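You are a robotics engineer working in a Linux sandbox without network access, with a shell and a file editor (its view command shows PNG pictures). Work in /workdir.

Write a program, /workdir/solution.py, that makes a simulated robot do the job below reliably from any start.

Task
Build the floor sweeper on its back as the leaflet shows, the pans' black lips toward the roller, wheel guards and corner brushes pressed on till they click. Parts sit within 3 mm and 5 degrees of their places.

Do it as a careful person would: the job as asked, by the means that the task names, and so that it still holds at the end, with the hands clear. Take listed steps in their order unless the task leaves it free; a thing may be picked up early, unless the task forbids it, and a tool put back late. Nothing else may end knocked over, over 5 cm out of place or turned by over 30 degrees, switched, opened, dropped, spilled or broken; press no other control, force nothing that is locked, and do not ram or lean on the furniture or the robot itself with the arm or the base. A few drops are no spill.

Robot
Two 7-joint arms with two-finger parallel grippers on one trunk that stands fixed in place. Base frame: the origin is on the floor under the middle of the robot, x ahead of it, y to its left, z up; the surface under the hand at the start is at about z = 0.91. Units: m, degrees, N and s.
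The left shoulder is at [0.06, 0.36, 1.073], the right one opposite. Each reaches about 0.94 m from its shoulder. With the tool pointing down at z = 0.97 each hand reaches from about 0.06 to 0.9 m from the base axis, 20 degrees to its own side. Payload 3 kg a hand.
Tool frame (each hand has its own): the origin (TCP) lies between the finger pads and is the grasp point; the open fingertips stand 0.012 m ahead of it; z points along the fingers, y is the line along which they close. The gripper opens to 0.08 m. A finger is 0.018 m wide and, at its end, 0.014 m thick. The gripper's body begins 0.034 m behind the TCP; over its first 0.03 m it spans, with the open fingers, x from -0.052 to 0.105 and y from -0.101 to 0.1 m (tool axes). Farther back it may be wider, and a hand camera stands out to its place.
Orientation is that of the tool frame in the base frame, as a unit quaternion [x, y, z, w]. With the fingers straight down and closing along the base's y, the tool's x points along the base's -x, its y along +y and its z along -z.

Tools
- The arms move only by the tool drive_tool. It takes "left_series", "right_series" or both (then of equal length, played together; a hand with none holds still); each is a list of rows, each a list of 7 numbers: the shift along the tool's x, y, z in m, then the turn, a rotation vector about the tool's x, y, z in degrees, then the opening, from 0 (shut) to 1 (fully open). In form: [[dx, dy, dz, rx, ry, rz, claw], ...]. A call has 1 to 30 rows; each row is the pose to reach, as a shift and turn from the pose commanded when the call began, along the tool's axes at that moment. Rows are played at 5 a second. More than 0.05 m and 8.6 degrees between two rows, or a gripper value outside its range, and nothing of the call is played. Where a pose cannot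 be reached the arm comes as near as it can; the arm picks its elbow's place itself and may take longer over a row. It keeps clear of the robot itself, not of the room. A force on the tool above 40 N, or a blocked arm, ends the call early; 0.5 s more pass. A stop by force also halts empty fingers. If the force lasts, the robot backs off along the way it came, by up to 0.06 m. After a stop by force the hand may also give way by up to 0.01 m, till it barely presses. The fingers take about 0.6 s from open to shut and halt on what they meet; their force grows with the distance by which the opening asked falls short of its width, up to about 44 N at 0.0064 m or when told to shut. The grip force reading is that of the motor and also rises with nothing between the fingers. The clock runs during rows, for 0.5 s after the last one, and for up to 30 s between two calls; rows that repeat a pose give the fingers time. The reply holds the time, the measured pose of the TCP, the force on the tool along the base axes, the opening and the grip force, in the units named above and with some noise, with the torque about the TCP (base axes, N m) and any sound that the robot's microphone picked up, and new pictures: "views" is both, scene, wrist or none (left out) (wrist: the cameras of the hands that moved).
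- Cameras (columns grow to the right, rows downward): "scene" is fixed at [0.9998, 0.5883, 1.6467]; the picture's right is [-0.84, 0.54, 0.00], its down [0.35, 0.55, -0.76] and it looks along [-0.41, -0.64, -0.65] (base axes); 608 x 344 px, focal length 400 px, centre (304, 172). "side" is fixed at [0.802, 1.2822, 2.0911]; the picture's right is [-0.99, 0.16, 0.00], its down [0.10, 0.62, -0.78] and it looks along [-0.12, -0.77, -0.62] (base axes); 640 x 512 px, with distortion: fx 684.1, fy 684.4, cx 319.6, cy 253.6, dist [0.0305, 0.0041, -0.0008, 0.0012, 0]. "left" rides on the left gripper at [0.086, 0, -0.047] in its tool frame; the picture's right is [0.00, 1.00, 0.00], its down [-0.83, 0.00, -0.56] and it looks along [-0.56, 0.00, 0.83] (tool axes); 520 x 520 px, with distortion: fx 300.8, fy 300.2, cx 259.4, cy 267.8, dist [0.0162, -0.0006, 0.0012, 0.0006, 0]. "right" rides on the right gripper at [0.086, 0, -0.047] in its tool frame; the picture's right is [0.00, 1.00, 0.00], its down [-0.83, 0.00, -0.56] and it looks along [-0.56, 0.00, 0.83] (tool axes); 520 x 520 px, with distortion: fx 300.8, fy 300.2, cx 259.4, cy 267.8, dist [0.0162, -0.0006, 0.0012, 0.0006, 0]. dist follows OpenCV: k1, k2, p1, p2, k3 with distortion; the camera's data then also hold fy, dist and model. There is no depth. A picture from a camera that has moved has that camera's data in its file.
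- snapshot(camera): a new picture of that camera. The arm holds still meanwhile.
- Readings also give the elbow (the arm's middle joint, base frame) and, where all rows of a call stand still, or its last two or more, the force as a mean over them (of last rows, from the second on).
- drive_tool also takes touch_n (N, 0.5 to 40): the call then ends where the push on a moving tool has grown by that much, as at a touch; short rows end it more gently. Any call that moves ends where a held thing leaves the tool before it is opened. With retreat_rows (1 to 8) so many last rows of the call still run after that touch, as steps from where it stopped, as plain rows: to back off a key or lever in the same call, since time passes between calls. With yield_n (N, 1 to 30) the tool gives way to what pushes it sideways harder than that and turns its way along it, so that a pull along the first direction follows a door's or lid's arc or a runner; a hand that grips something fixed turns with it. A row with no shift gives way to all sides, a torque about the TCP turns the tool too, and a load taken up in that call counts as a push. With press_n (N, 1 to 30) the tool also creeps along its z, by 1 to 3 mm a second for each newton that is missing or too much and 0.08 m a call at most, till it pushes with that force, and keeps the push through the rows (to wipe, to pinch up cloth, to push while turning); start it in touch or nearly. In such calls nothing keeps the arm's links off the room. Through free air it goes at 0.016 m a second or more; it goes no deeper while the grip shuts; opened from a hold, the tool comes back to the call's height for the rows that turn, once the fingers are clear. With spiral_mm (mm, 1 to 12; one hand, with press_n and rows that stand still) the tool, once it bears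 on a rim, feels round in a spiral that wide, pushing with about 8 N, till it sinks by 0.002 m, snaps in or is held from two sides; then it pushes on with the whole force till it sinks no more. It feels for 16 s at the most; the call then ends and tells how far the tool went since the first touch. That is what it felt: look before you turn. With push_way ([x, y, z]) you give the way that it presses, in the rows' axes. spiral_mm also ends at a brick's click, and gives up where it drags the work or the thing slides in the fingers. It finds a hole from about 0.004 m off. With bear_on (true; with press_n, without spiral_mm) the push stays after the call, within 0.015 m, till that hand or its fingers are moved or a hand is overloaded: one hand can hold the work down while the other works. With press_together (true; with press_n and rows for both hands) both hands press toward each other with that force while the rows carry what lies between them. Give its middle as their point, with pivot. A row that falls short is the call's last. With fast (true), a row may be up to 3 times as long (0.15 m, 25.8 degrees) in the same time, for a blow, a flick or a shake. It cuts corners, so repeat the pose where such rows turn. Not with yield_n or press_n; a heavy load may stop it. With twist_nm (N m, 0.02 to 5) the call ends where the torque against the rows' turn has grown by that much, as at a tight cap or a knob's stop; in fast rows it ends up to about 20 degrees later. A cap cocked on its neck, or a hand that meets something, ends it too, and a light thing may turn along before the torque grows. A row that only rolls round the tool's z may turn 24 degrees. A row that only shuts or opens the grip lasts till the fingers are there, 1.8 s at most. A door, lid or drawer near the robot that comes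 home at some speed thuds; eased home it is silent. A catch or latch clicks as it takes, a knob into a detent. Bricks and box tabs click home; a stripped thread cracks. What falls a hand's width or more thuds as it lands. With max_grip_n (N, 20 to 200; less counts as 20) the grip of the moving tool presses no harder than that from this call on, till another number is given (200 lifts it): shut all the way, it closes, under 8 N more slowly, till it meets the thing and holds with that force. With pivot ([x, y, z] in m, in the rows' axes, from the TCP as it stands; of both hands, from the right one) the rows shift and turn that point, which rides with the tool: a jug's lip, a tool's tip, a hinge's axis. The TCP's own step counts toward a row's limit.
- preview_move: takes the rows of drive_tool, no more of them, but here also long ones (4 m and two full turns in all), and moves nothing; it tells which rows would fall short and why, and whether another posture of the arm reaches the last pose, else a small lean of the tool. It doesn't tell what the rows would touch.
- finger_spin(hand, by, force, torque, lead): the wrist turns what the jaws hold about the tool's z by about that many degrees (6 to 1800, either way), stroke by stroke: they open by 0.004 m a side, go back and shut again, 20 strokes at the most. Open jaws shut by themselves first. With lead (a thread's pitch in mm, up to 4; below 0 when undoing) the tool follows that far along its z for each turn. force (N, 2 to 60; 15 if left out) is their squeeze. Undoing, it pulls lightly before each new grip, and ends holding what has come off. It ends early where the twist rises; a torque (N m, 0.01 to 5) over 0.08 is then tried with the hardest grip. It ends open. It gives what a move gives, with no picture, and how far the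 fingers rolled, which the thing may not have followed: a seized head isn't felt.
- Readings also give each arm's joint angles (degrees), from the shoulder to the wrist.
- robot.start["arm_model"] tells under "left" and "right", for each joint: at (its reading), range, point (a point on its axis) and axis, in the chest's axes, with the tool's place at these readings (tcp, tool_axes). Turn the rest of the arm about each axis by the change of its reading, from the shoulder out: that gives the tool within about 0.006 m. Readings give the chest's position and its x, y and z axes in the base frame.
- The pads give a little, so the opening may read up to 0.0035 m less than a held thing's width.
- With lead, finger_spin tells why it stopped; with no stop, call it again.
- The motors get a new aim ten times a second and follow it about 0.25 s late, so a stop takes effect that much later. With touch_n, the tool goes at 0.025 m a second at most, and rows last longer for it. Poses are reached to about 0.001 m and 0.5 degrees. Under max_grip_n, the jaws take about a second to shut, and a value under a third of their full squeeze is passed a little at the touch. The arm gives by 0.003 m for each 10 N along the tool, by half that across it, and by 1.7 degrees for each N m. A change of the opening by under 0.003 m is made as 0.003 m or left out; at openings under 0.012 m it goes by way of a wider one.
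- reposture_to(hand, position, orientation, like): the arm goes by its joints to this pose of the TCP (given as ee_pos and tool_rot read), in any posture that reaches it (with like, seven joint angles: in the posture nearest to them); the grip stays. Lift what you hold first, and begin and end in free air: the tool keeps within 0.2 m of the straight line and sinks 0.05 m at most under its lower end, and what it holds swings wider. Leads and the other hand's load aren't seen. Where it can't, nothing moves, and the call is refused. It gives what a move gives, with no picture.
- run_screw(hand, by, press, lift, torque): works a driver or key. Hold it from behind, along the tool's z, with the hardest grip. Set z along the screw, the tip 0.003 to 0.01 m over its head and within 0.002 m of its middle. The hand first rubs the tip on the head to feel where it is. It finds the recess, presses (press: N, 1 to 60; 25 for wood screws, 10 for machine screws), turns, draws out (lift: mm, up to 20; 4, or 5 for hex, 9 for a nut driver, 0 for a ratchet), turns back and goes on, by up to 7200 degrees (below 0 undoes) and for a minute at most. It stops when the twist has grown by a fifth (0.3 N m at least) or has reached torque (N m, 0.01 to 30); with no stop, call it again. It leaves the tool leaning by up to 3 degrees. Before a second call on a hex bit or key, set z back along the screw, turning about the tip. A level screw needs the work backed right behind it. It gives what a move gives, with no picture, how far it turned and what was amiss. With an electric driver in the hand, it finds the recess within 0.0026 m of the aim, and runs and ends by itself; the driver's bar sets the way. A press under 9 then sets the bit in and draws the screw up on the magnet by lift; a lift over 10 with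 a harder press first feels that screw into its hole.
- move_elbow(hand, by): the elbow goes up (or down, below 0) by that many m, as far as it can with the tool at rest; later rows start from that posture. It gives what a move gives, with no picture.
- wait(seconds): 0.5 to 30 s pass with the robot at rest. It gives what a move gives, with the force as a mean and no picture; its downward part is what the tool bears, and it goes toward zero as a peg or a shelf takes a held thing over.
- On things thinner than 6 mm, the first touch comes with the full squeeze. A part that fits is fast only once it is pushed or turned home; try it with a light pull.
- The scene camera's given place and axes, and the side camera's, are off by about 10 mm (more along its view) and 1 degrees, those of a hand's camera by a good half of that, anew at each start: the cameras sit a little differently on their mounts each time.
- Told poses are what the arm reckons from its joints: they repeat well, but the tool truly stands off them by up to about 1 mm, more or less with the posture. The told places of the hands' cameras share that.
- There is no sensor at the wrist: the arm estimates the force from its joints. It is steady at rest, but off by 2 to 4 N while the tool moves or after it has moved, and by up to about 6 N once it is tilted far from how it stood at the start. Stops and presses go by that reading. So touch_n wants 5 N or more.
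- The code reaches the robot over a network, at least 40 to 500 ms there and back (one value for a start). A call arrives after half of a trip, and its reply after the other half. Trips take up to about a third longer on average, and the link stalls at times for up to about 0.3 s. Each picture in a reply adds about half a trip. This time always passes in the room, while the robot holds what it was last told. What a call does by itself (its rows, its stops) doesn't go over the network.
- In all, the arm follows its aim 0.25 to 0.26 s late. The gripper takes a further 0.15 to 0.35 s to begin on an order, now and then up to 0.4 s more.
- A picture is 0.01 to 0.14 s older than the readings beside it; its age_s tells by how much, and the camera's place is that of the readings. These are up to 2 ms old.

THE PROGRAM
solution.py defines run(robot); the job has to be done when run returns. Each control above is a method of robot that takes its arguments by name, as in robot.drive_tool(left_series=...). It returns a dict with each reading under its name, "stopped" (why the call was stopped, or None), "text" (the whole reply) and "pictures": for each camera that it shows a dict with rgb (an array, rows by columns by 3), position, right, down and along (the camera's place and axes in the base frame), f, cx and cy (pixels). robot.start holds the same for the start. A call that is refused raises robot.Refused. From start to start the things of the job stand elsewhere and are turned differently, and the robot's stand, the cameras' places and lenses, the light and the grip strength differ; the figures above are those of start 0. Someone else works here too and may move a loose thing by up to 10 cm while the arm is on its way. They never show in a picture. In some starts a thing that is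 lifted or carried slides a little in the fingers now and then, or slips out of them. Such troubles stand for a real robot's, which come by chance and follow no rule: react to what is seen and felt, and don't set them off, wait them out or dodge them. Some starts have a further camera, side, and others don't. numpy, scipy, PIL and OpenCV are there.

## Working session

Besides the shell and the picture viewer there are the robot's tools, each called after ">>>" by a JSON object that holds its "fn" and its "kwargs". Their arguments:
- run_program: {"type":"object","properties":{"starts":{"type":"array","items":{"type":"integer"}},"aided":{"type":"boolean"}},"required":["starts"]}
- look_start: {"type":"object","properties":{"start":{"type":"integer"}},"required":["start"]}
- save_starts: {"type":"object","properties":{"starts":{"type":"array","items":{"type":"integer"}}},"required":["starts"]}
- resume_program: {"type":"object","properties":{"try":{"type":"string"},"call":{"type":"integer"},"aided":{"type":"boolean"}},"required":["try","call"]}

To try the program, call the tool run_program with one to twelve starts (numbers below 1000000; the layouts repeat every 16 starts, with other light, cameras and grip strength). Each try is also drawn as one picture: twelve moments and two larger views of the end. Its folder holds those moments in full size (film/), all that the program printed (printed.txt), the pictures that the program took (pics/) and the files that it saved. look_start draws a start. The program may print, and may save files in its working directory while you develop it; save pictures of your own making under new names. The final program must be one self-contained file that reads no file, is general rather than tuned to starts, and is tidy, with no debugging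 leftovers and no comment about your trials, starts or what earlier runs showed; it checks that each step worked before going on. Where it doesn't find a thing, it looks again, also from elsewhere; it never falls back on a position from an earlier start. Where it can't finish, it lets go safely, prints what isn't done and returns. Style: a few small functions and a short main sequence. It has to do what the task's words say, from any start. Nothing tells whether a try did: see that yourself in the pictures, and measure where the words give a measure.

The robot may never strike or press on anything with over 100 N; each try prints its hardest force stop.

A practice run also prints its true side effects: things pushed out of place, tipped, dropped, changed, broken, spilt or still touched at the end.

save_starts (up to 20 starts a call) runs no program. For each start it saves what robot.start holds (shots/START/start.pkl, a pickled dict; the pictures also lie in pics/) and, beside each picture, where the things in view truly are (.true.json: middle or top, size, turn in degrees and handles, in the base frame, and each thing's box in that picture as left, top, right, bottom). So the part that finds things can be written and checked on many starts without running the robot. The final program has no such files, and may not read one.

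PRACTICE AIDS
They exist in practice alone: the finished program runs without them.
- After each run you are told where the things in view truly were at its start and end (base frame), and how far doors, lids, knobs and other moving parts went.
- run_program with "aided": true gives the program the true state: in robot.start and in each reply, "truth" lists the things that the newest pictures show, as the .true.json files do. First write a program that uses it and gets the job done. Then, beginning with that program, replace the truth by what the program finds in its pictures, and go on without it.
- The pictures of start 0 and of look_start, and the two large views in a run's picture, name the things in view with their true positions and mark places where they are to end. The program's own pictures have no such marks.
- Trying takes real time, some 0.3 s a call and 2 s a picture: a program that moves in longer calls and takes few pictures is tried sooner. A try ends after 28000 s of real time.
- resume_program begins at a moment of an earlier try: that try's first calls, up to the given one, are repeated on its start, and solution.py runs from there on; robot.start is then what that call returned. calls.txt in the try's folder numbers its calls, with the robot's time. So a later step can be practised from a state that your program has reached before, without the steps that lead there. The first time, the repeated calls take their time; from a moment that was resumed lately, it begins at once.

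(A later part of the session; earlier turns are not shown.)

>>> {"fn": "run_program", "kwargs": {"starts": [33,34,36,37,38,40,41,42,46,47], "aided": true}}

```text
start 33: the program ran to its end; ended at 654 s after 308 calls; force stops 0; side effects: none; picture: runs/018_start33/film.png
truly, at the start (base frame, m): red sweeper housing middle [0.637, 0.072, 0.934], turned -133.0 degrees; yellow comb middle [0.86, 0.204, 0.914], turned -121.0 degrees; brush roller middle [0.954, 0.109, 0.94], turned -113.0 degrees; grey dust pan middle [0.755, 0.331, 0.934], turned -135.0 degrees; grey dust pan middle [0.808, 0.27, 0.934], turned 41.0 degrees; sweeper wheel middle [0.343, -0.122, 0.942], turned -134.0 degrees; sweeper wheel middle [0.398, -0.174, 0.942], turned -134.0 degrees; sweeper wheel middle [0.453, -0.227, 0.942], turned -134.0 degrees; sweeper wheel middle [0.508, -0.279, 0.942], turned -134.0 degrees; black wheel guard middle [0.508, -0.044, 0.917], turned -133.0 degrees; black wheel guard middle [0.445, -0.086, 0.917], turned -132.0 degrees; corner brush middle [0.635, -0.189, 0.922], turned -176.0 degrees; corner brush middle [0.582, -0.157, 0.922], turned 50.0 degrees; corner brush middle [0.749, -0.057, 0.922], turned -71.0 degrees; corner brush middle [0.543, -0.212, 0.922], turned 22.0 degrees; wheel rack middle [0.426, -0.201, 0.928], turned -134.0 degrees
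truly, at the end (base frame, m): red sweeper housing middle [0.637, 0.071, 0.934], turned -134.0 degrees; yellow comb middle [0.638, 0.071, 0.918], turned -134.0 degrees; brush roller middle [0.638, 0.071, 0.945], turned -134.0 degrees; grey dust pan middle [0.679, 0.031, 0.938], turned -134.0 degrees; grey dust pan middle [0.596, 0.112, 0.938], turned 46.0 degrees; sweeper wheel middle [0.752, 0.107, 0.942], turned -134.0 degrees; sweeper wheel middle [0.606, -0.046, 0.942], turned -134.0 degrees; sweeper wheel middle [0.669, 0.187, 0.942], turned -134.0 degrees; sweeper wheel middle [0.522, 0.035, 0.942], turned -134.0 degrees; black wheel guard middle [0.564, -0.005, 0.957], turned -134.0 degrees; black wheel guard middle [0.711, 0.147, 0.957], turned -134.0 degrees; corner brush middle [0.793, 0.066, 0.954], turned 180.0 degrees; corner brush middle [0.628, 0.226, 0.954], turned 64.0 degrees; corner brush middle [0.481, 0.076, 0.954], turned 60.0 degrees; corner brush middle [0.646, -0.084, 0.954], turned 83.0 degrees
truly, parts that move: top sink unit drawer slides from 0 (shut) to 475 (open) mm: 0 at the start, 0 to 0 on the way, 0 at the end
the sweeper is built

start 34: the program ran to its end; ended at 907 s after 344 calls; force stops 0; side effects: none; picture: runs/018_start34/film.png
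truly, at the start (base frame, m): red sweeper housing middle [0.662, 0.002, 0.934], turned -134.0 degrees; yellow comb middle [0.766, -0.135, 0.914], turned -141.0 degrees; brush roller middle [0.909, 0.099, 0.94], turned -115.0 degrees; grey dust pan middle [0.756, 0.235, 0.934], turned -129.0 degrees; grey dust pan middle [0.827, 0.173, 0.934], turned -135.0 degrees; sweeper wheel middle [0.352, -0.198, 0.942], turned -135.0 degrees; sweeper wheel middle [0.406, -0.251, 0.942], turned -135.0 degrees; sweeper wheel middle [0.46, -0.305, 0.942], turned -135.0 degrees; sweeper wheel middle [0.514, -0.359, 0.942], turned -135.0 degrees; black wheel guard middle [0.52, -0.121, 0.917], turned -125.0 degrees; black wheel guard middle [0.437, -0.166, 0.917], turned -142.0 degrees; corner brush middle [0.614, -0.265, 0.922], turned 114.0 degrees; corner brush middle [0.657, -0.429, 0.922], turned 7.0 degrees; corner brush middle [0.677, -0.227, 0.922], turned 136.0 degrees; corner brush middle [0.554, -0.294, 0.922], turned 160.0 degrees; wheel rack middle [0.433, -0.279, 0.928], turned -135.0 degrees
truly, at the end (base frame, m): red sweeper housing middle [0.664, -0.004, 0.934], turned -135.0 degrees; yellow comb middle [0.664, -0.003, 0.918], turned -135.0 degrees; brush roller middle [0.664, -0.004, 0.945], turned 45.0 degrees; grey dust pan middle [0.705, -0.045, 0.938], turned -135.0 degrees; grey dust pan middle [0.624, 0.037, 0.938], turned 45.0 degrees; sweeper wheel middle [0.63, -0.119, 0.942], turned -135.0 degrees; sweeper wheel middle [0.549, -0.038, 0.942], turned -135.0 degrees; sweeper wheel middle [0.698, 0.111, 0.942], turned -135.0 degrees; sweeper wheel middle [0.78, 0.029, 0.942], turned -136.0 degrees; black wheel guard middle [0.739, 0.07, 0.957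], turned -135.0 degrees; black wheel guard middle [0.589, -0.078, 0.957], turned -136.0 degrees; corner brush middle [0.67, -0.16, 0.954], turned 147.0 degrees; corner brush middle [0.508, 0.004, 0.954], turned 114.0 degrees; corner brush middle [0.82, -0.012, 0.954], turned 165.0 degrees; corner brush middle [0.658, 0.151, 0.954], turned -140.0 degrees
truly, parts that move: top sink unit drawer slides from 0 (shut) to 475 (open) mm: 0 at the start, 0 to 0 on the way, 0 at the end
looking again: the brush is not where it was
the sweeper is built

start 36: the program ran to its end; ended at 657 s after 316 calls; force stops 0; side effects: none; picture: runs/018_start36/film.png
truly, at the start (base frame, m): red sweeper housing middle [0.454, 0.467, 0.934], turned -92.0 degrees; yellow comb middle [0.576, 0.715, 0.914], turned -92.0 degrees; brush roller middle [0.645, 0.667, 0.94], turned -94.0 degrees; grey dust pan middle [0.354, 0.706, 0.934], turned -84.0 degrees; grey dust pan middle [0.459, 0.721, 0.934], turned -72.0 degrees; sweeper wheel middle [0.385, 0.129, 0.942], turned -92.0 degrees; sweeper wheel middle [0.461, 0.126, 0.942], turned -92.0 degrees; sweeper wheel middle [0.537, 0.124, 0.942], turned -92.0 degrees; sweeper wheel middle [0.613, 0.122, 0.942], turned -92.0 degrees; black wheel guard middle [0.436, 0.293, 0.917], turned -86.0 degrees; black wheel guard middle [0.415, 0.21, 0.917], turned -86.0 degrees; corner brush middle [0.567, 0.24, 0.922], turned 85.0 degrees; corner brush middle [0.633, 0.255, 0.922], turned 136.0 degrees; corner brush middle [0.662, 0.358, 0.922], turned 171.0 degrees; corner brush middle [0.647, 0.495, 0.922], turned -40.0 degrees; wheel rack middle [0.5, 0.125, 0.928], turned -92.0 degrees
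truly, at the end (base frame, m): red sweeper housing middle [0.46, 0.473, 0.934], turned -92.0 degrees; yellow comb middle [0.46, 0.473, 0.918], turned -92.0 degrees; brush roller middle [0.46, 0.473, 0.945], turned -92.0 degrees; grey dust pan middle [0.402, 0.475, 0.938], turned 88.0 degrees; grey dust pan middle [0.518, 0.471, 0.938], turned -92.0 degrees; sweeper wheel middle [0.405, 0.58, 0.942], turned -91.0 degrees; sweeper wheel middle [0.514, 0.366, 0.942], turned -92.0 degrees; sweeper wheel middle [0.399, 0.369, 0.942], turned -91.0 degrees; sweeper wheel middle [0.521, 0.577, 0.942], turned -91.0 degrees; black wheel guard middle [0.456, 0.367, 0.957], turned -92.0 degrees; black wheel guard middle [0.463, 0.578, 0.957], turned -92.0 degrees; corner brush middle [0.571, 0.364, 0.954], turned 109.0 degrees; corner brush middle [0.578, 0.574, 0.954], turned 151.0 degrees; corner brush middle [0.341, 0.371, 0.954], turned 141.0 degrees; corner brush middle [0.348, 0.581, 0.954], turned -25.0 degrees
truly, parts that move: top sink unit drawer slides from 0 (shut) to 475 (open) mm: 0 at the start, 0 to 0 on the way, 0 at the end; soap dispenser pump slides from 0 (shut) to 13 (open) mm: -0 at the start, -0 to -0 on the way, -0 at the end
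looking again: the brush is not where it was
the sweeper is built

start 37: the program ran to its end; ended at 783 s after 352 calls; force stops 0; side effects: none; picture: runs/018_start37/film.png
truly, at the start (base frame, m): red sweeper housing middle [0.581, -0.003, 0.934], turned -140.0 degrees; yellow comb middle [0.906, 0.005, 0.914], turned -126.0 degrees; brush roller middle [0.857, 0.072, 0.94], turned -135.0 degrees; grey dust pan middle [0.689, 0.237, 0.934], turned -134.0 degrees; grey dust pan middle [0.805, 0.136, 0.934], turned -131.0 degrees; sweeper wheel middle [0.271, -0.205, 0.942], turned -132.0 degrees; sweeper wheel middle [0.328, -0.256, 0.942], turned -132.0 degrees; sweeper wheel middle [0.385, -0.306, 0.942], turned -132.0 degrees; sweeper wheel middle [0.441, -0.357, 0.942], turned -132.0 degrees; black wheel guard middle [0.429, -0.112, 0.917], turned -129.0 degrees; black wheel guard middle [0.354, -0.157, 0.917], turned -140.0 degrees; corner brush middle [0.526, -0.206, 0.922], turned 43.0 degrees; corner brush middle [0.468, -0.255, 0.922], turned 38.0 degrees; corner brush middle [0.674, -0.163, 0.922], turned 112.0 degrees; corner brush middle [0.565, -0.256, 0.922], turned 53.0 degrees; sweeper leaflet middle [0.721, -0.326, 1.043], turned -137.0 degrees
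truly, at the end (base frame, m): red sweeper housing middle [0.586, -0.005, 0.934], turned -140.0 degrees; yellow comb middle [0.587, -0.004, 0.918], turned -140.0 degrees; brush roller middle [0.587, -0.004, 0.945], turned -140.0 degrees; grey dust pan middle [0.55, 0.04, 0.938], turned 40.0 degrees; grey dust pan middle [0.624, -0.048, 0.938], turned -140.0 degrees; sweeper wheel middle [0.544, -0.117, 0.942], turned -140.0 degrees; sweeper wheel middle [0.468, -0.028, 0.942], turned -139.0 degrees; sweeper wheel middle [0.705, 0.02, 0.942], turned -140.0 degrees; sweeper wheel middle [0.63, 0.107, 0.942], turned -140.0 degrees; black wheel guard middle [0.667, 0.063, 0.957], turned -141.0 degrees; black wheel guard middle [0.506, -0.072, 0.957], turned -139.0 degrees; corner brush middle [0.741, -0.025, 0.954], turned 104.0 degrees; corner brush middle [0.432, 0.016, 0.954], turned 92.0 degrees; corner brush middle [0.593, 0.151, 0.954], turned -104.0 degrees; corner brush middle [0.58, -0.16, 0.954], turned 82.0 degrees
truly, parts that move: top sink unit drawer slides from 0 (shut) to 475 (open) mm: 0 at the start, 0 to 0 on the way, 0 at the end
looking again: no hand gets at the comb
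looking again: the brush is not where it was
the sweeper is built

start 38: the program ran to its end; ended at 705 s after 311 calls; force stops 0; side effects: none; picture: runs/018_start38/film.png
truly, at the start (base frame, m): red sweeper housing middle [0.723, 0.059, 0.934], turned -138.0 degrees; yellow comb middle [0.915, 0.2, 0.914], turned -141.0 degrees; brush roller middle [0.966, 0.158, 0.94], turned -132.0 degrees; grey dust pan middle [0.79, 0.347, 0.934], turned -140.0 degrees; grey dust pan middle [0.884, 0.283, 0.934], turned -129.0 degrees; sweeper wheel middle [0.418, -0.097, 0.942], turned -142.0 degrees; sweeper wheel middle [0.465, -0.157, 0.942], turned -142.0 degrees; sweeper wheel middle [0.511, -0.217, 0.942], turned -142.0 degrees; sweeper wheel middle [0.558, -0.277, 0.942], turned -142.0 degrees; black wheel guard middle [0.576, -0.044, 0.917], turned -132.0 degrees; black wheel guard middle [0.47, -0.037, 0.917], turned -137.0 degrees; corner brush middle [0.572, 0.159, 0.922], turned -77.0 degrees; corner brush middle [0.59, -0.166, 0.922], turned 40.0 degrees; corner brush middle [0.674, -0.155, 0.922], turned 51.0 degrees; corner brush middle [0.639, -0.213, 0.922], turned 44.0 degrees; wheel rack middle [0.488, -0.188, 0.928], turned -142.0 degrees
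truly, at the end (base frame, m): red sweeper housing middle [0.73, 0.056, 0.934], turned -139.0 degrees; yellow comb middle [0.73, 0.056, 0.918], turned -138.0 degrees; brush roller middle [0.73, 0.056, 0.945], turned -139.0 degrees; grey dust pan middle [0.691, 0.099, 0.938], turned 41.0 degrees; grey dust pan middle [0.768, 0.013, 0.938], turned -139.0 degrees; sweeper wheel middle [0.613, 0.03, 0.942], turned -139.0 degrees; sweeper wheel middle [0.689, -0.058, 0.942], turned -139.0 degrees; sweeper wheel middle [0.771, 0.169, 0.942], turned -139.0 degrees; sweeper wheel middle [0.847, 0.081, 0.942], turned -139.0 degrees; black wheel guard middle [0.651, -0.014, 0.957], turned -139.0 degrees; black wheel guard middle [0.809, 0.126, 0.957], turned -139.0 degrees; corner brush middle [0.732, 0.212, 0.954], turned -75.0 degrees; corner brush middle [0.575, 0.073, 0.954], turned 99.0 degrees; corner brush middle [0.727, -0.1, 0.954], turned 36.0 degrees; corner brush middle [0.885, 0.039, 0.954], turned 12.0 degrees
truly, parts that move: top sink unit drawer slides from 0 (shut) to 475 (open) mm: 0 at the start, 0 to 0 on the way, 0 at the end
the sweeper is built

start 40: the program ran to its end; ended at 730 s after 312 calls; force stops 0; side effects: none; picture: runs/018_start40/film.png
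truly, at the start (base frame, m): red sweeper housing middle [0.673, 0.056, 0.934], turned -134.0 degrees; yellow comb middle [0.902, 0.222, 0.914], turned -146.0 degrees; brush roller middle [0.929, 0.142, 0.94], turned -138.0 degrees; grey dust pan middle [0.77, 0.303, 0.934], turned -131.0 degrees; grey dust pan middle [0.827, 0.243, 0.934], turned -135.0 degrees; sweeper wheel middle [0.355, -0.11, 0.942], turned -135.0 degrees; sweeper wheel middle [0.409, -0.164, 0.942], turned -135.0 degrees; sweeper wheel middle [0.463, -0.217, 0.942], turned -135.0 degrees; sweeper wheel middle [0.517, -0.271, 0.942], turned -135.0 degrees; black wheel guard middle [0.548, -0.073, 0.917], turned 45.0 degrees; black wheel guard middle [0.473, -0.098, 0.917], turned -133.0 degrees; corner brush middle [0.596, -0.38, 0.922], turned 24.0 degrees; corner brush middle [0.446, 0.023, 0.922], turned -77.0 degrees; corner brush middle [0.641, -0.167, 0.922], turned -136.0 degrees; corner brush middle [0.552, -0.208, 0.922], turned -148.0 degrees; sweeper leaflet middle [0.81, -0.212, 1.043], turned -130.0 degrees
truly, at the end (base frame, m): red sweeper housing middle [0.681, 0.054, 0.934], turned -135.0 degrees; yellow comb middle [0.681, 0.054, 0.918], turned -135.0 degrees; brush roller middle [0.682, 0.054, 0.945], turned -135.0 degrees; grey dust pan middle [0.64, 0.095, 0.938], turned 45.0 degrees; grey dust pan middle [0.722, 0.014, 0.938], turned -135.0 degrees; sweeper wheel middle [0.796, 0.088, 0.942], turned -135.0 degrees; sweeper wheel middle [0.649, -0.062, 0.942], turned -135.0 degrees; sweeper wheel middle [0.714, 0.169, 0.942], turned -135.0 degrees; sweeper wheel middle [0.566, 0.019, 0.942], turned -135.0 degrees; black wheel guard middle [0.755, 0.129, 0.957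], turned 46.0 degrees; black wheel guard middle [0.607, -0.021, 0.957], turned -135.0 degrees; corner brush middle [0.525, 0.06, 0.954], turned 86.0 degrees; corner brush middle [0.689, -0.102, 0.954], turned -11.0 degrees; corner brush middle [0.673, 0.209, 0.954], turned -139.0 degrees; corner brush middle [0.836, 0.048, 0.954], turned -88.0 degrees
truly, parts that move: top sink unit drawer slides from 0 (shut) to 475 (open) mm: 0 at the start, 0 to 0 on the way, 0 at the end
the sweeper is built

start 41: the program ran to its end; ended at 710 s after 316 calls; force stops 0; side effects: none; picture: runs/018_start41/film.png
truly, at the start (base frame, m): red sweeper housing middle [0.647, 0.134, 0.934], turned -140.0 degrees; yellow comb middle [0.889, 0.264, 0.914], turned -138.0 degrees; brush roller middle [0.931, 0.221, 0.94], turned -136.0 degrees; grey dust pan middle [0.764, 0.357, 0.934], turned -136.0 degrees; grey dust pan middle [0.835, 0.303, 0.934], turned -132.0 degrees; sweeper wheel middle [0.351, -0.047, 0.942], turned -138.0 degrees; sweeper wheel middle [0.401, -0.104, 0.942], turned -138.0 degrees; sweeper wheel middle [0.452, -0.161, 0.942], turned -138.0 degrees; sweeper wheel middle [0.502, -0.217, 0.942], turned -138.0 degrees; black wheel guard middle [0.498, 0.027, 0.917], turned -134.0 degrees; black wheel guard middle [0.458, -0.049, 0.917], turned -135.0 degrees; corner brush middle [0.589, -0.084, 0.922], turned -80.0 degrees; corner brush middle [0.553, -0.147, 0.922], turned -27.0 degrees; corner brush middle [0.73, -0.032, 0.922], turned 45.0 degrees; corner brush middle [0.62, -0.295, 0.922], turned -44.0 degrees; wheel rack middle [0.427, -0.133, 0.928], turned -138.0 degrees
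truly, at the end (base frame, m): red sweeper housing middle [0.645, 0.133, 0.934], turned -141.0 degrees; yellow comb middle [0.645, 0.134, 0.918], turned -141.0 degrees; brush roller middle [0.646, 0.133, 0.945], turned -141.0 degrees; grey dust pan middle [0.609, 0.179, 0.938], turned 39.0 degrees; grey dust pan middle [0.682, 0.089, 0.938], turned -141.0 degrees; sweeper wheel middle [0.764, 0.154, 0.942], turned -141.0 degrees; sweeper wheel middle [0.526, 0.113, 0.942], turned -141.0 degrees; sweeper wheel middle [0.599, 0.022, 0.942], turned -141.0 degrees; sweeper wheel middle [0.69, 0.244, 0.942], turned -141.0 degrees; black wheel guard middle [0.563, 0.067, 0.957], turned -141.0 degrees; black wheel guard middle [0.727, 0.2, 0.957], turned -142.0 degrees; corner brush middle [0.635, -0.022, 0.954], turned -65.0 degrees; corner brush middle [0.655, 0.289, 0.954], turned 52.0 degrees; corner brush middle [0.799, 0.11, 0.954], turned 55.0 degrees; corner brush middle [0.491, 0.157, 0.954], turned 16.0 degrees
truly, parts that move: top sink unit drawer slides from 0 (shut) to 475 (open) mm: 0 at the start, 0 to 0 on the way, 0 at the end
looking again: the pan is not where it was
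the sweeper is built

start 42: the program ran to its end; ended at 788 s after 349 calls; force stops 0; side effects: none; picture: runs/018_start42/film.png
truly, at the start (base frame, m): red sweeper housing middle [0.643, 0.002, 0.934], turned -136.0 degrees; yellow comb middle [0.878, 0.121, 0.914], turned -135.0 degrees; brush roller middle [0.937, 0.06, 0.94], turned -118.0 degrees; grey dust pan middle [0.777, 0.241, 0.934], turned -141.0 degrees; grey dust pan middle [0.856, 0.183, 0.934], turned -136.0 degrees; sweeper wheel middle [0.343, -0.184, 0.942], turned -132.0 degrees; sweeper wheel middle [0.399, -0.235, 0.942], turned -132.0 degrees; sweeper wheel middle [0.456, -0.286, 0.942], turned -132.0 degrees; sweeper wheel middle [0.513, -0.336, 0.942], turned -132.0 degrees; black wheel guard middle [0.515, -0.128, 0.917], turned -136.0 degrees; black wheel guard middle [0.465, -0.176, 0.917], turned -137.0 degrees; corner brush middle [0.744, -0.161, 0.922], turned -33.0 degrees; corner brush middle [0.562, -0.281, 0.922], turned 9.0 degrees; corner brush middle [0.615, -0.319, 0.922], turned -42.0 degrees; corner brush middle [0.566, -0.415, 0.922], turned -38.0 degrees; wheel rack middle [0.428, -0.261, 0.928], turned -132.0 degrees
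truly, at the end (base frame, m): red sweeper housing middle [0.637, 0.001, 0.934], turned -138.0 degrees; yellow comb middle [0.637, 0.002, 0.918], turned -138.0 degrees; brush roller middle [0.637, 0.002, 0.945], turned 42.0 degrees; grey dust pan middle [0.598, 0.044, 0.938], turned 42.0 degrees; grey dust pan middle [0.676, -0.042, 0.938], turned -138.0 degrees; sweeper wheel middle [0.52, -0.026, 0.942], turned -138.0 degrees; sweeper wheel middle [0.754, 0.028, 0.942], turned -139.0 degrees; sweeper wheel middle [0.597, -0.112, 0.942], turned -138.0 degrees; sweeper wheel middle [0.677, 0.114, 0.942], turned -138.0 degrees; black wheel guard middle [0.558, -0.069, 0.957], turned -137.0 degrees; black wheel guard middle [0.715, 0.071, 0.957], turned -138.0 degrees; corner brush middle [0.635, -0.155, 0.954], turned -4.0 degrees; corner brush middle [0.792, -0.015, 0.954], turned -46.0 degrees; corner brush middle [0.482, 0.017, 0.954], turned 90.0 degrees; corner brush middle [0.639, 0.157, 0.954], turned 39.0 degrees
truly, parts that move: top sink unit drawer slides from 0 (shut) to 475 (open) mm: 0 at the start, 0 to 0 on the way, 0 at the end
looking again: the brush is not where it was
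looking again: the brush is not where it was
the sweeper is built

start 46: the program ran to its end; ended at 900 s after 341 calls; force stops 0; side effects: none; picture: runs/018_start46/film.png
truly, at the start (base frame, m): red sweeper housing middle [0.634, 0.023, 0.934], turned -134.0 degrees; yellow comb middle [0.855, 0.147, 0.914], turned -132.0 degrees; brush roller middle [0.913, 0.101, 0.94], turned -130.0 degrees; grey dust pan middle [0.739, 0.255, 0.934], turned -134.0 degrees; grey dust pan middle [0.798, 0.195, 0.934], turned -128.0 degrees; sweeper wheel middle [0.302, -0.164, 0.942], turned -131.0 degrees; sweeper wheel middle [0.36, -0.214, 0.942], turned -131.0 degrees; sweeper wheel middle [0.418, -0.263, 0.942], turned -131.0 degrees; sweeper wheel middle [0.475, -0.313, 0.942], turned -131.0 degrees; black wheel guard middle [0.461, -0.064, 0.917], turned -135.0 degrees; black wheel guard middle [0.414, -0.13, 0.917], turned -128.0 degrees; corner brush middle [0.773, -0.09, 0.922], turned -63.0 degrees; corner brush middle [0.549, -0.242, 0.922], turned 63.0 degrees; corner brush middle [0.687, -0.167, 0.922], turned -54.0 degrees; corner brush middle [0.581, -0.182, 0.922], turned 64.0 degrees; sweeper leaflet middle [0.848, -0.218, 1.043], turned -135.0 degrees
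truly, at the end (base frame, m): red sweeper housing middle [0.641, 0.021, 0.934], turned -134.0 degrees; yellow comb middle [0.642, 0.022, 0.918], turned -134.0 degrees; brush roller middle [0.642, 0.021, 0.945], turned -134.0 degrees; grey dust pan middle [0.6, 0.062, 0.938], turned 46.0 degrees; grey dust pan middle [0.683, -0.019, 0.938], turned -134.0 degrees; sweeper wheel middle [0.674, 0.138, 0.942], turned -134.0 degrees; sweeper wheel middle [0.61, -0.094, 0.942], turned -133.0 degrees; sweeper wheel middle [0.526, -0.014, 0.942], turned -134.0 degrees; sweeper wheel middle [0.757, 0.056, 0.942], turned -134.0 degrees; black wheel guard middle [0.568, -0.054, 0.957], turned -134.0 degrees; black wheel guard middle [0.715, 0.097, 0.957], turned -134.0 degrees; corner brush middle [0.486, 0.026, 0.954], turned 81.0 degrees; corner brush middle [0.797, 0.017, 0.954], turned 122.0 degrees; corner brush middle [0.651, -0.134, 0.954], turned 81.0 degrees; corner brush middle [0.632, 0.177, 0.954], turned 127.0 degrees
truly, parts that move: top sink unit drawer slides from 0 (shut) to 475 (open) mm: 0 at the start, 0 to 0 on the way, 0 at the end
looking again: lifting the comb was stopped: stopped in row 9 (left hand): the held thing left the tool; the commanded pose is now the measured one
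looking again: the left arm was stopped on its way: stopped in row 12 (left hand): the held thing left the tool; the commanded pose is now the measured one
the sweeper is built

start 47: the program ran to its end; ended at 835 s after 338 calls; force stops 0; side effects: none; picture: runs/018_start47/film.png
truly, at the start (base frame, m): red sweeper housing middle [0.641, 0.074, 0.934], turned -132.0 degrees; yellow comb middle [0.877, 0.192, 0.914], turned -135.0 degrees; brush roller middle [0.926, 0.141, 0.94], turned -141.0 degrees; grey dust pan middle [0.761, 0.287, 0.934], turned -138.0 degrees; grey dust pan middle [0.845, 0.246, 0.934], turned -130.0 degrees; sweeper wheel middle [0.328, -0.104, 0.942], turned -133.0 degrees; sweeper wheel middle [0.384, -0.156, 0.942], turned -133.0 degrees; sweeper wheel middle [0.439, -0.208, 0.942], turned -133.0 degrees; sweeper wheel middle [0.495, -0.26, 0.942], turned -133.0 degrees; black wheel guard middle [0.488, -0.026, 0.917], turned -140.0 degrees; black wheel guard middle [0.433, -0.094, 0.917], turned -140.0 degrees; corner brush middle [0.735, -0.102, 0.922], turned -110.0 degrees; corner brush middle [0.628, -0.207, 0.922], turned 18.0 degrees; corner brush middle [0.683, -0.145, 0.922], turned 42.0 degrees; corner brush middle [0.552, -0.164, 0.922], turned 37.0 degrees; wheel rack middle [0.412, -0.183, 0.928], turned -133.0 degrees
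truly, at the end (base frame, m): red sweeper housing middle [0.639, 0.074, 0.934], turned -132.0 degrees; yellow comb middle [0.64, 0.074, 0.918], turned -132.0 degrees; brush roller middle [0.64, 0.074, 0.945], turned -132.0 degrees; grey dust pan middle [0.596, 0.113, 0.938], turned 48.0 degrees; grey dust pan middle [0.683, 0.036, 0.938], turned -132.0 degrees; sweeper wheel middle [0.526, 0.034, 0.942], turned -132.0 degrees; sweeper wheel middle [0.753, 0.114, 0.942], turned -132.0 degrees; sweeper wheel middle [0.612, -0.044, 0.942], turned -131.0 degrees; sweeper wheel middle [0.666, 0.191, 0.942], turned -132.0 degrees; black wheel guard middle [0.71, 0.153, 0.957], turned -131.0 degrees; black wheel guard middle [0.569, -0.005, 0.957], turned -131.0 degrees; corner brush middle [0.655, -0.081, 0.954], turned -83.0 degrees; corner brush middle [0.795, 0.076, 0.954], turned 53.0 degrees; corner brush middle [0.484, 0.072, 0.954], turned 75.0 degrees; corner brush middle [0.624, 0.229, 0.954], turned 65.0 degrees
truly, parts that move: top sink unit drawer slides from 0 (shut) to 475 (open) mm: 0 at the start, 0 to 0 on the way, 0 at the end
looking again: the pan is not where it was
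the sweeper is built
```

```bash
cd /workdir; ls; wc -l src/*.py; cat build.sh; ls -d tries/* runs/* 2>/dev/null | tail -20
```

```text
__pycache__
a.txt
a_old.py
b.txt
b_old.py
ba0.py
build.sh
cal.py
cch.py
chk.py
d005.npy
dev.py
ds.py
ed.py
ev.py
g_old.py
lg.py
lib0.py
mont.py
pics
runs
sh2.py
shots
show.py
solution.py
src
start0
t1.py
t10.py
t11.py
t12.py
t13.py
t14.py
t15.py
t16.py
t17.py
t18.py
t19.py
t2.py
t20.py
t21.py
t22.py
t23.py
t24.py
t3.py
t4.py
t5.py
t6.py
t7.py
t8.py
t9.py
tl.py
tu1.py
tu2.py
tu3.py
tune.py
v
x
x005.npy
zoom.py
  203 src/a_geom.py
  219 src/b_vision.py
  113 src/c_search.py
  149 src/d_arm.py
  175 src/e_plan.py
  268 src/f_bench.py
  388 src/g_work.py
 1515 total
#!/bin/bash
# build.sh [extra files]: joins the modules into solution.py
cd /workdir; cat src/[a-y]_*.py "$@" > solution.py; python3 -m py_compile solution.py; wc -l solution.py
runs/017_start18
runs/017_start19
runs/017_start20
runs/017_start21
runs/017_start22
runs/017_start23
runs/017_start24
runs/017_start25
runs/017_start26
runs/017_start29
runs/018_start33
runs/018_start34
runs/018_start36
runs/018_start37
runs/018_start38
runs/018_start40
runs/018_start41
runs/018_start42
runs/018_start46
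runs/018_start47
```

```bash
cd /workdir; cat ev.py; cat lg.py; python3 ev.py 018 n 'TROUBLE|STOP|thud|short' 2>&1 | head -80
```

```text
import sys,glob,re
from lg import compact
# ev.py RUNGLOB [n before] [pattern]: only the lines round troubles
n=int(sys.argv[2]) if len(sys.argv)>2 else 6
pat=sys.argv[3] if len(sys.argv)>3 else 'TROUBLE|STOP|thud'
for d in sorted(glob.glob('/workdir/runs/'+sys.argv[1]+('' if sys.argv[1][-1]=='/' else '*'))):
    L=compact(d); keep=set(); print('==',d.strip('/').split('/')[-1],len(L),open(d+'/printed.txt').read().strip().split('\n')[-1][:100])
    for i,l in enumerate(L):
        if re.search(pat,l): keep|=set(range(max(0,i-n),i+1))
    last=-1
    for i in sorted(keep):
        if i!=last+1 and n: print('...')
        print(i,L[i][:220]); last=i
import sys,glob,re
# lg.py RUNGLOB [from] [to] : compact log
def compact(d):
    out=[]; last=None
    for l in open(d+'/log.txt').read().split('\n'):
        l=re.sub(r'-?0\.00?(?=[ \]])',lambda m:'0' if not l[m.start()-1].isdigit() else m[0],l)
        m=re.match(r'\s+k(\d+) (\w+) (\w+) ([\d.]+) (\[.*?\]) ?(T.*)?',l)
        if m:
            if last and last[0][2]==m[2] and m[2] in('hold','judge','find') : last.append(m); out.pop()
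            else: last=[m]
            mar={'hold':[0,.1,.25],'judge':[0,.15]}.get(m[2],[0]*9)
            b=max(zip(last,mar*4),key=lambda e:float(e[0][4])-e[1])[0]
            out.append('  k%s %s %s %s %s'%(b[1],b[2],'/'.join(h[4].lstrip('0') for h in last),b[5],re.sub(r' +',' ',b[6] or '')))
            if m[2]=='hold' and len(last)==(3 if m[3] in('comb','pan','roller') else 2): last=None
        elif re.match(r'left_|right_|right joi|left joi|chest|   [a-z]+ |   [a-z]+$|views|      STOP.*it sank|      SPIRAL',l) or not l: continue
        else: out.append(l); last=None
    return out
if __name__=='__main__':
  for d in sorted(glob.glob('/workdir/runs/'+sys.argv[1]+('' if sys.argv[1][-1]=='/' else '*'))):
    print('==',d.strip('/').split('/')[-1]); out=compact(d)
    a=int(sys.argv[2]) if len(sys.argv)>2 else 0; b=int(sys.argv[3]) if len(sys.argv)>3 else None
    print('\n'.join(x[:200] for x in out[a:b]))
Traceback (most recent call last):
  File "/workdir/ev.py", line 4, in <module>
    n=int(sys.argv[2]) if len(sys.argv)>2 else 6
      ~~~^^^^^^^^^^^^^
ValueError: invalid literal for int() with base 10: 'n'
```

```bash
cd /workdir; cp -r src /tmp/src_018; python3 ev.py 018 0 'TROUBLE|STOP|thud|short' 2>&1 | head -80
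```

```text
== 018_start33 187 the sweeper is built
108 short [0.3 0.5 13.0 | 0.09 -0.07 0.13]
124 short [0.5 0.1 12.3 | -0.02 0.16 0.10]
139 short [0.3 -0.4 14.2 | 0 0 0.09]
155 short [0.2 -0.4 12.9 | -0.02 0.16 0.03]
164 short [-0.2 -0.9 4.5 | 0.06 -0.03 0.09]
171 short [2.7 0.3 14.1 | -0.02 0.25 -0.01]
186 short [0 1.0 9.8 | -0.30 -0.21 0.39]
== 018_start34 205 the sweeper is built
64 short [0.1 -1.0 4.5 | 0.33 0.49 0.40]
110 short [0.9 -0.6 4.6 | 0.13 -0.02 -0.98]
117 short [0 -0.8 13.9 | 0.48 -0.06 -0.03]
127 short [1.2 -0.4 4.6 | 0.03 -0.06 0]
134 short [0.2 -0.4 14.9 | -0.07 -0.09 0.24]
136 short [3.9 0.4 -5.7 | -0.28 -0.20 -0.21]
150 short [0 0.4 11.6 | 0.02 0.16 0.03]
165 short [-0.1 0.9 9.5 | 0.21 0.27 0.09]
180 short [-0.5 0.6 14.4 | -0.19 -0.43 0.23]
183 TROUBLE the brush is not where it was [143.4 184.0 74.3 | 132.95 -100.55 23.06] 0.0422
197 short [-3.1 0.4 5.2 | 0.38 0.05 -1.22]
204 short [4.0 0.3 12.7 | 0.10 -0.26 -0.07]
== 018_start36 198 the sweeper is built
105 short [1.0 -0.1 12.6 | 0 -0.11 0.08]
121 short [-0.2 -0.8 10.0 | -0.16 -0.04 -0.41]
137 short [0.3 -0.2 12.8 | 0.11 -0.03 0.03]
153 short [0.5 -0.1 13.2 | 0.42 0.24 0]
156 TROUBLE the brush is not where it was [108.2 206.9 74.7 | 109.24 -143.00 0.04] 0.042
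181 short [1.0 -0.2 10.0 | -0.12 -0.11 -0.37]
197 short [-0.4 -0.7 8.8 | 0.10 0.61 0.05]
== 018_start37 223 the sweeper is built
7 TROUBLE no hand gets at the comb [-160.8 219.4 72.3 | -172.79 -7.81 23.57] 0.0182
111 short [0.8 -0.9 5.9 | -0.09 -0.03 0]
130 short [0 -0.7 12.8 | 0 0 -0.22]
146 short [-0.4 0.2 12.6 | 0.04 -0.25 -0.18]
161 short [0.7 0.4 10.7 | -0.29 -0.35 -0.33]
164 TROUBLE the brush is not where it was [182.2 116.2 74.1 | 164.55 72.70 -0.72] 0.0422
179 short [0.1 -0.5 -4.6 | 0.43 0.31 -0.33]
191 short [-0.4 -0.3 13.5 | -0.03 -0.16 0.02]
207 short [0.9 0.8 11.2 | 0.16 -0.03 0.05]
222 short [-0.2 -0.5 13.6 | 0.01 -0.16 -0.09]
== 018_start38 190 the sweeper is built
53 short [1.4 0.4 5.0 | -0.37 0.29 0]
87 short [2.0 1.6 4.3 | 0.01 0.07 -0.15]
105 short [0.2 0.1 14.6 | -0.21 0.09 0.11]
121 short [0.5 -0.5 14.2 | 0.02 -0.16 -0.40]
137 short [0 -0.3 12.7 | -0.10 0.05 -0.14]
154 short [0.8 -0.3 12.2 | 0.07 0.09 0.04]
170 short [1.9 0 13.3 | 0.22 -0.16 0.35]
180 short [-2.1 -0.8 5.3 | -0.02 0.13 0.13]
188 short [-5.9 0 11.9 | 0.15 -0.68 -0.01]
189 short [-3.9 0.3 4.6 | 0.15 -0.68 -0.01]
== 018_start40 188 the sweeper is built
12 short [-0.3 -0.3 4.9 | -0.06 0.10 -0.12]
56 short [0.4 0.8 5.3 | 0.43 0.45 0]
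109 short [0.2 0 14.6 | 0.07 0.09 -0.18]
124 short [0.2 -0.6 14.6 | -0.11 0.23 -0.12]
139 short [-0.4 0.3 13.6 | -0.14 -0.18 0.09]
155 short [0 -0.3 13.2 | 0.07 0.09 -0.49]
165 short [0.6 1.1 4.4 | 0 0 -0.92]
172 short [0.6 1.0 11.2 | -0.16 -0.02 0.10]
187 short [4.6 0.4 13.2 | -0.19 -0.11 -0.12]
== 018_start41 196 the sweeper is built
37 TROUBLE the pan is not where it was [-232.9 -95.9 105.4 | -179.70 -5.59 0.82] 0.0143
112 short [1.0 -0.4 14.1 | 0.05 0.10 0.13]
127 short [0.5 0.7 12.7 | -0.22 0.12 0.07]
143 short [-0.3 -0.7 12.8 | -0.24 -0.10 -0.08]
160 short [0.1 -0.1 13.3 | -0.22 0.12 0.13]
178 short [-0.3 -1.3 12.5 | 0.61 0.21 -0.08]
188 short [0.1 0.6 5.4 | 0.20 0.41 -0.46]
195 short [0 0 13.2 | -0.10 -0.21 -0.08]
== 018_start42 207 the sweeper is built
60 short [0.1 0.4 5.5 | 0 0 0]
111 short [0.2 -0.7 14.1 | -0.02 0.16 0]
127 short [1.3 -0.9 12.2 | 0.16 0.02 0.02]
142 short [-0.3 -0.2 13.2 | -0.07 -0.09 -0.02]
145 TROUBLE the brush is not where it was [246.2 163.5 74.9 | 179.37 12.07 0.21] 0.0422
167 short [0.6 -0.1 11.7 | 0.16 0.02 -0.11]
182 short [0.3 0.8 12.1 | -0.20 0.28 -0.12]
185 TROUBLE the brush is not where it was [238.2 163.4 77.2 | 176.44 -25.25 15.05] 0.0426
206 short [4.1 0.2 12.0 | 0.07 0.03 0.13]
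```

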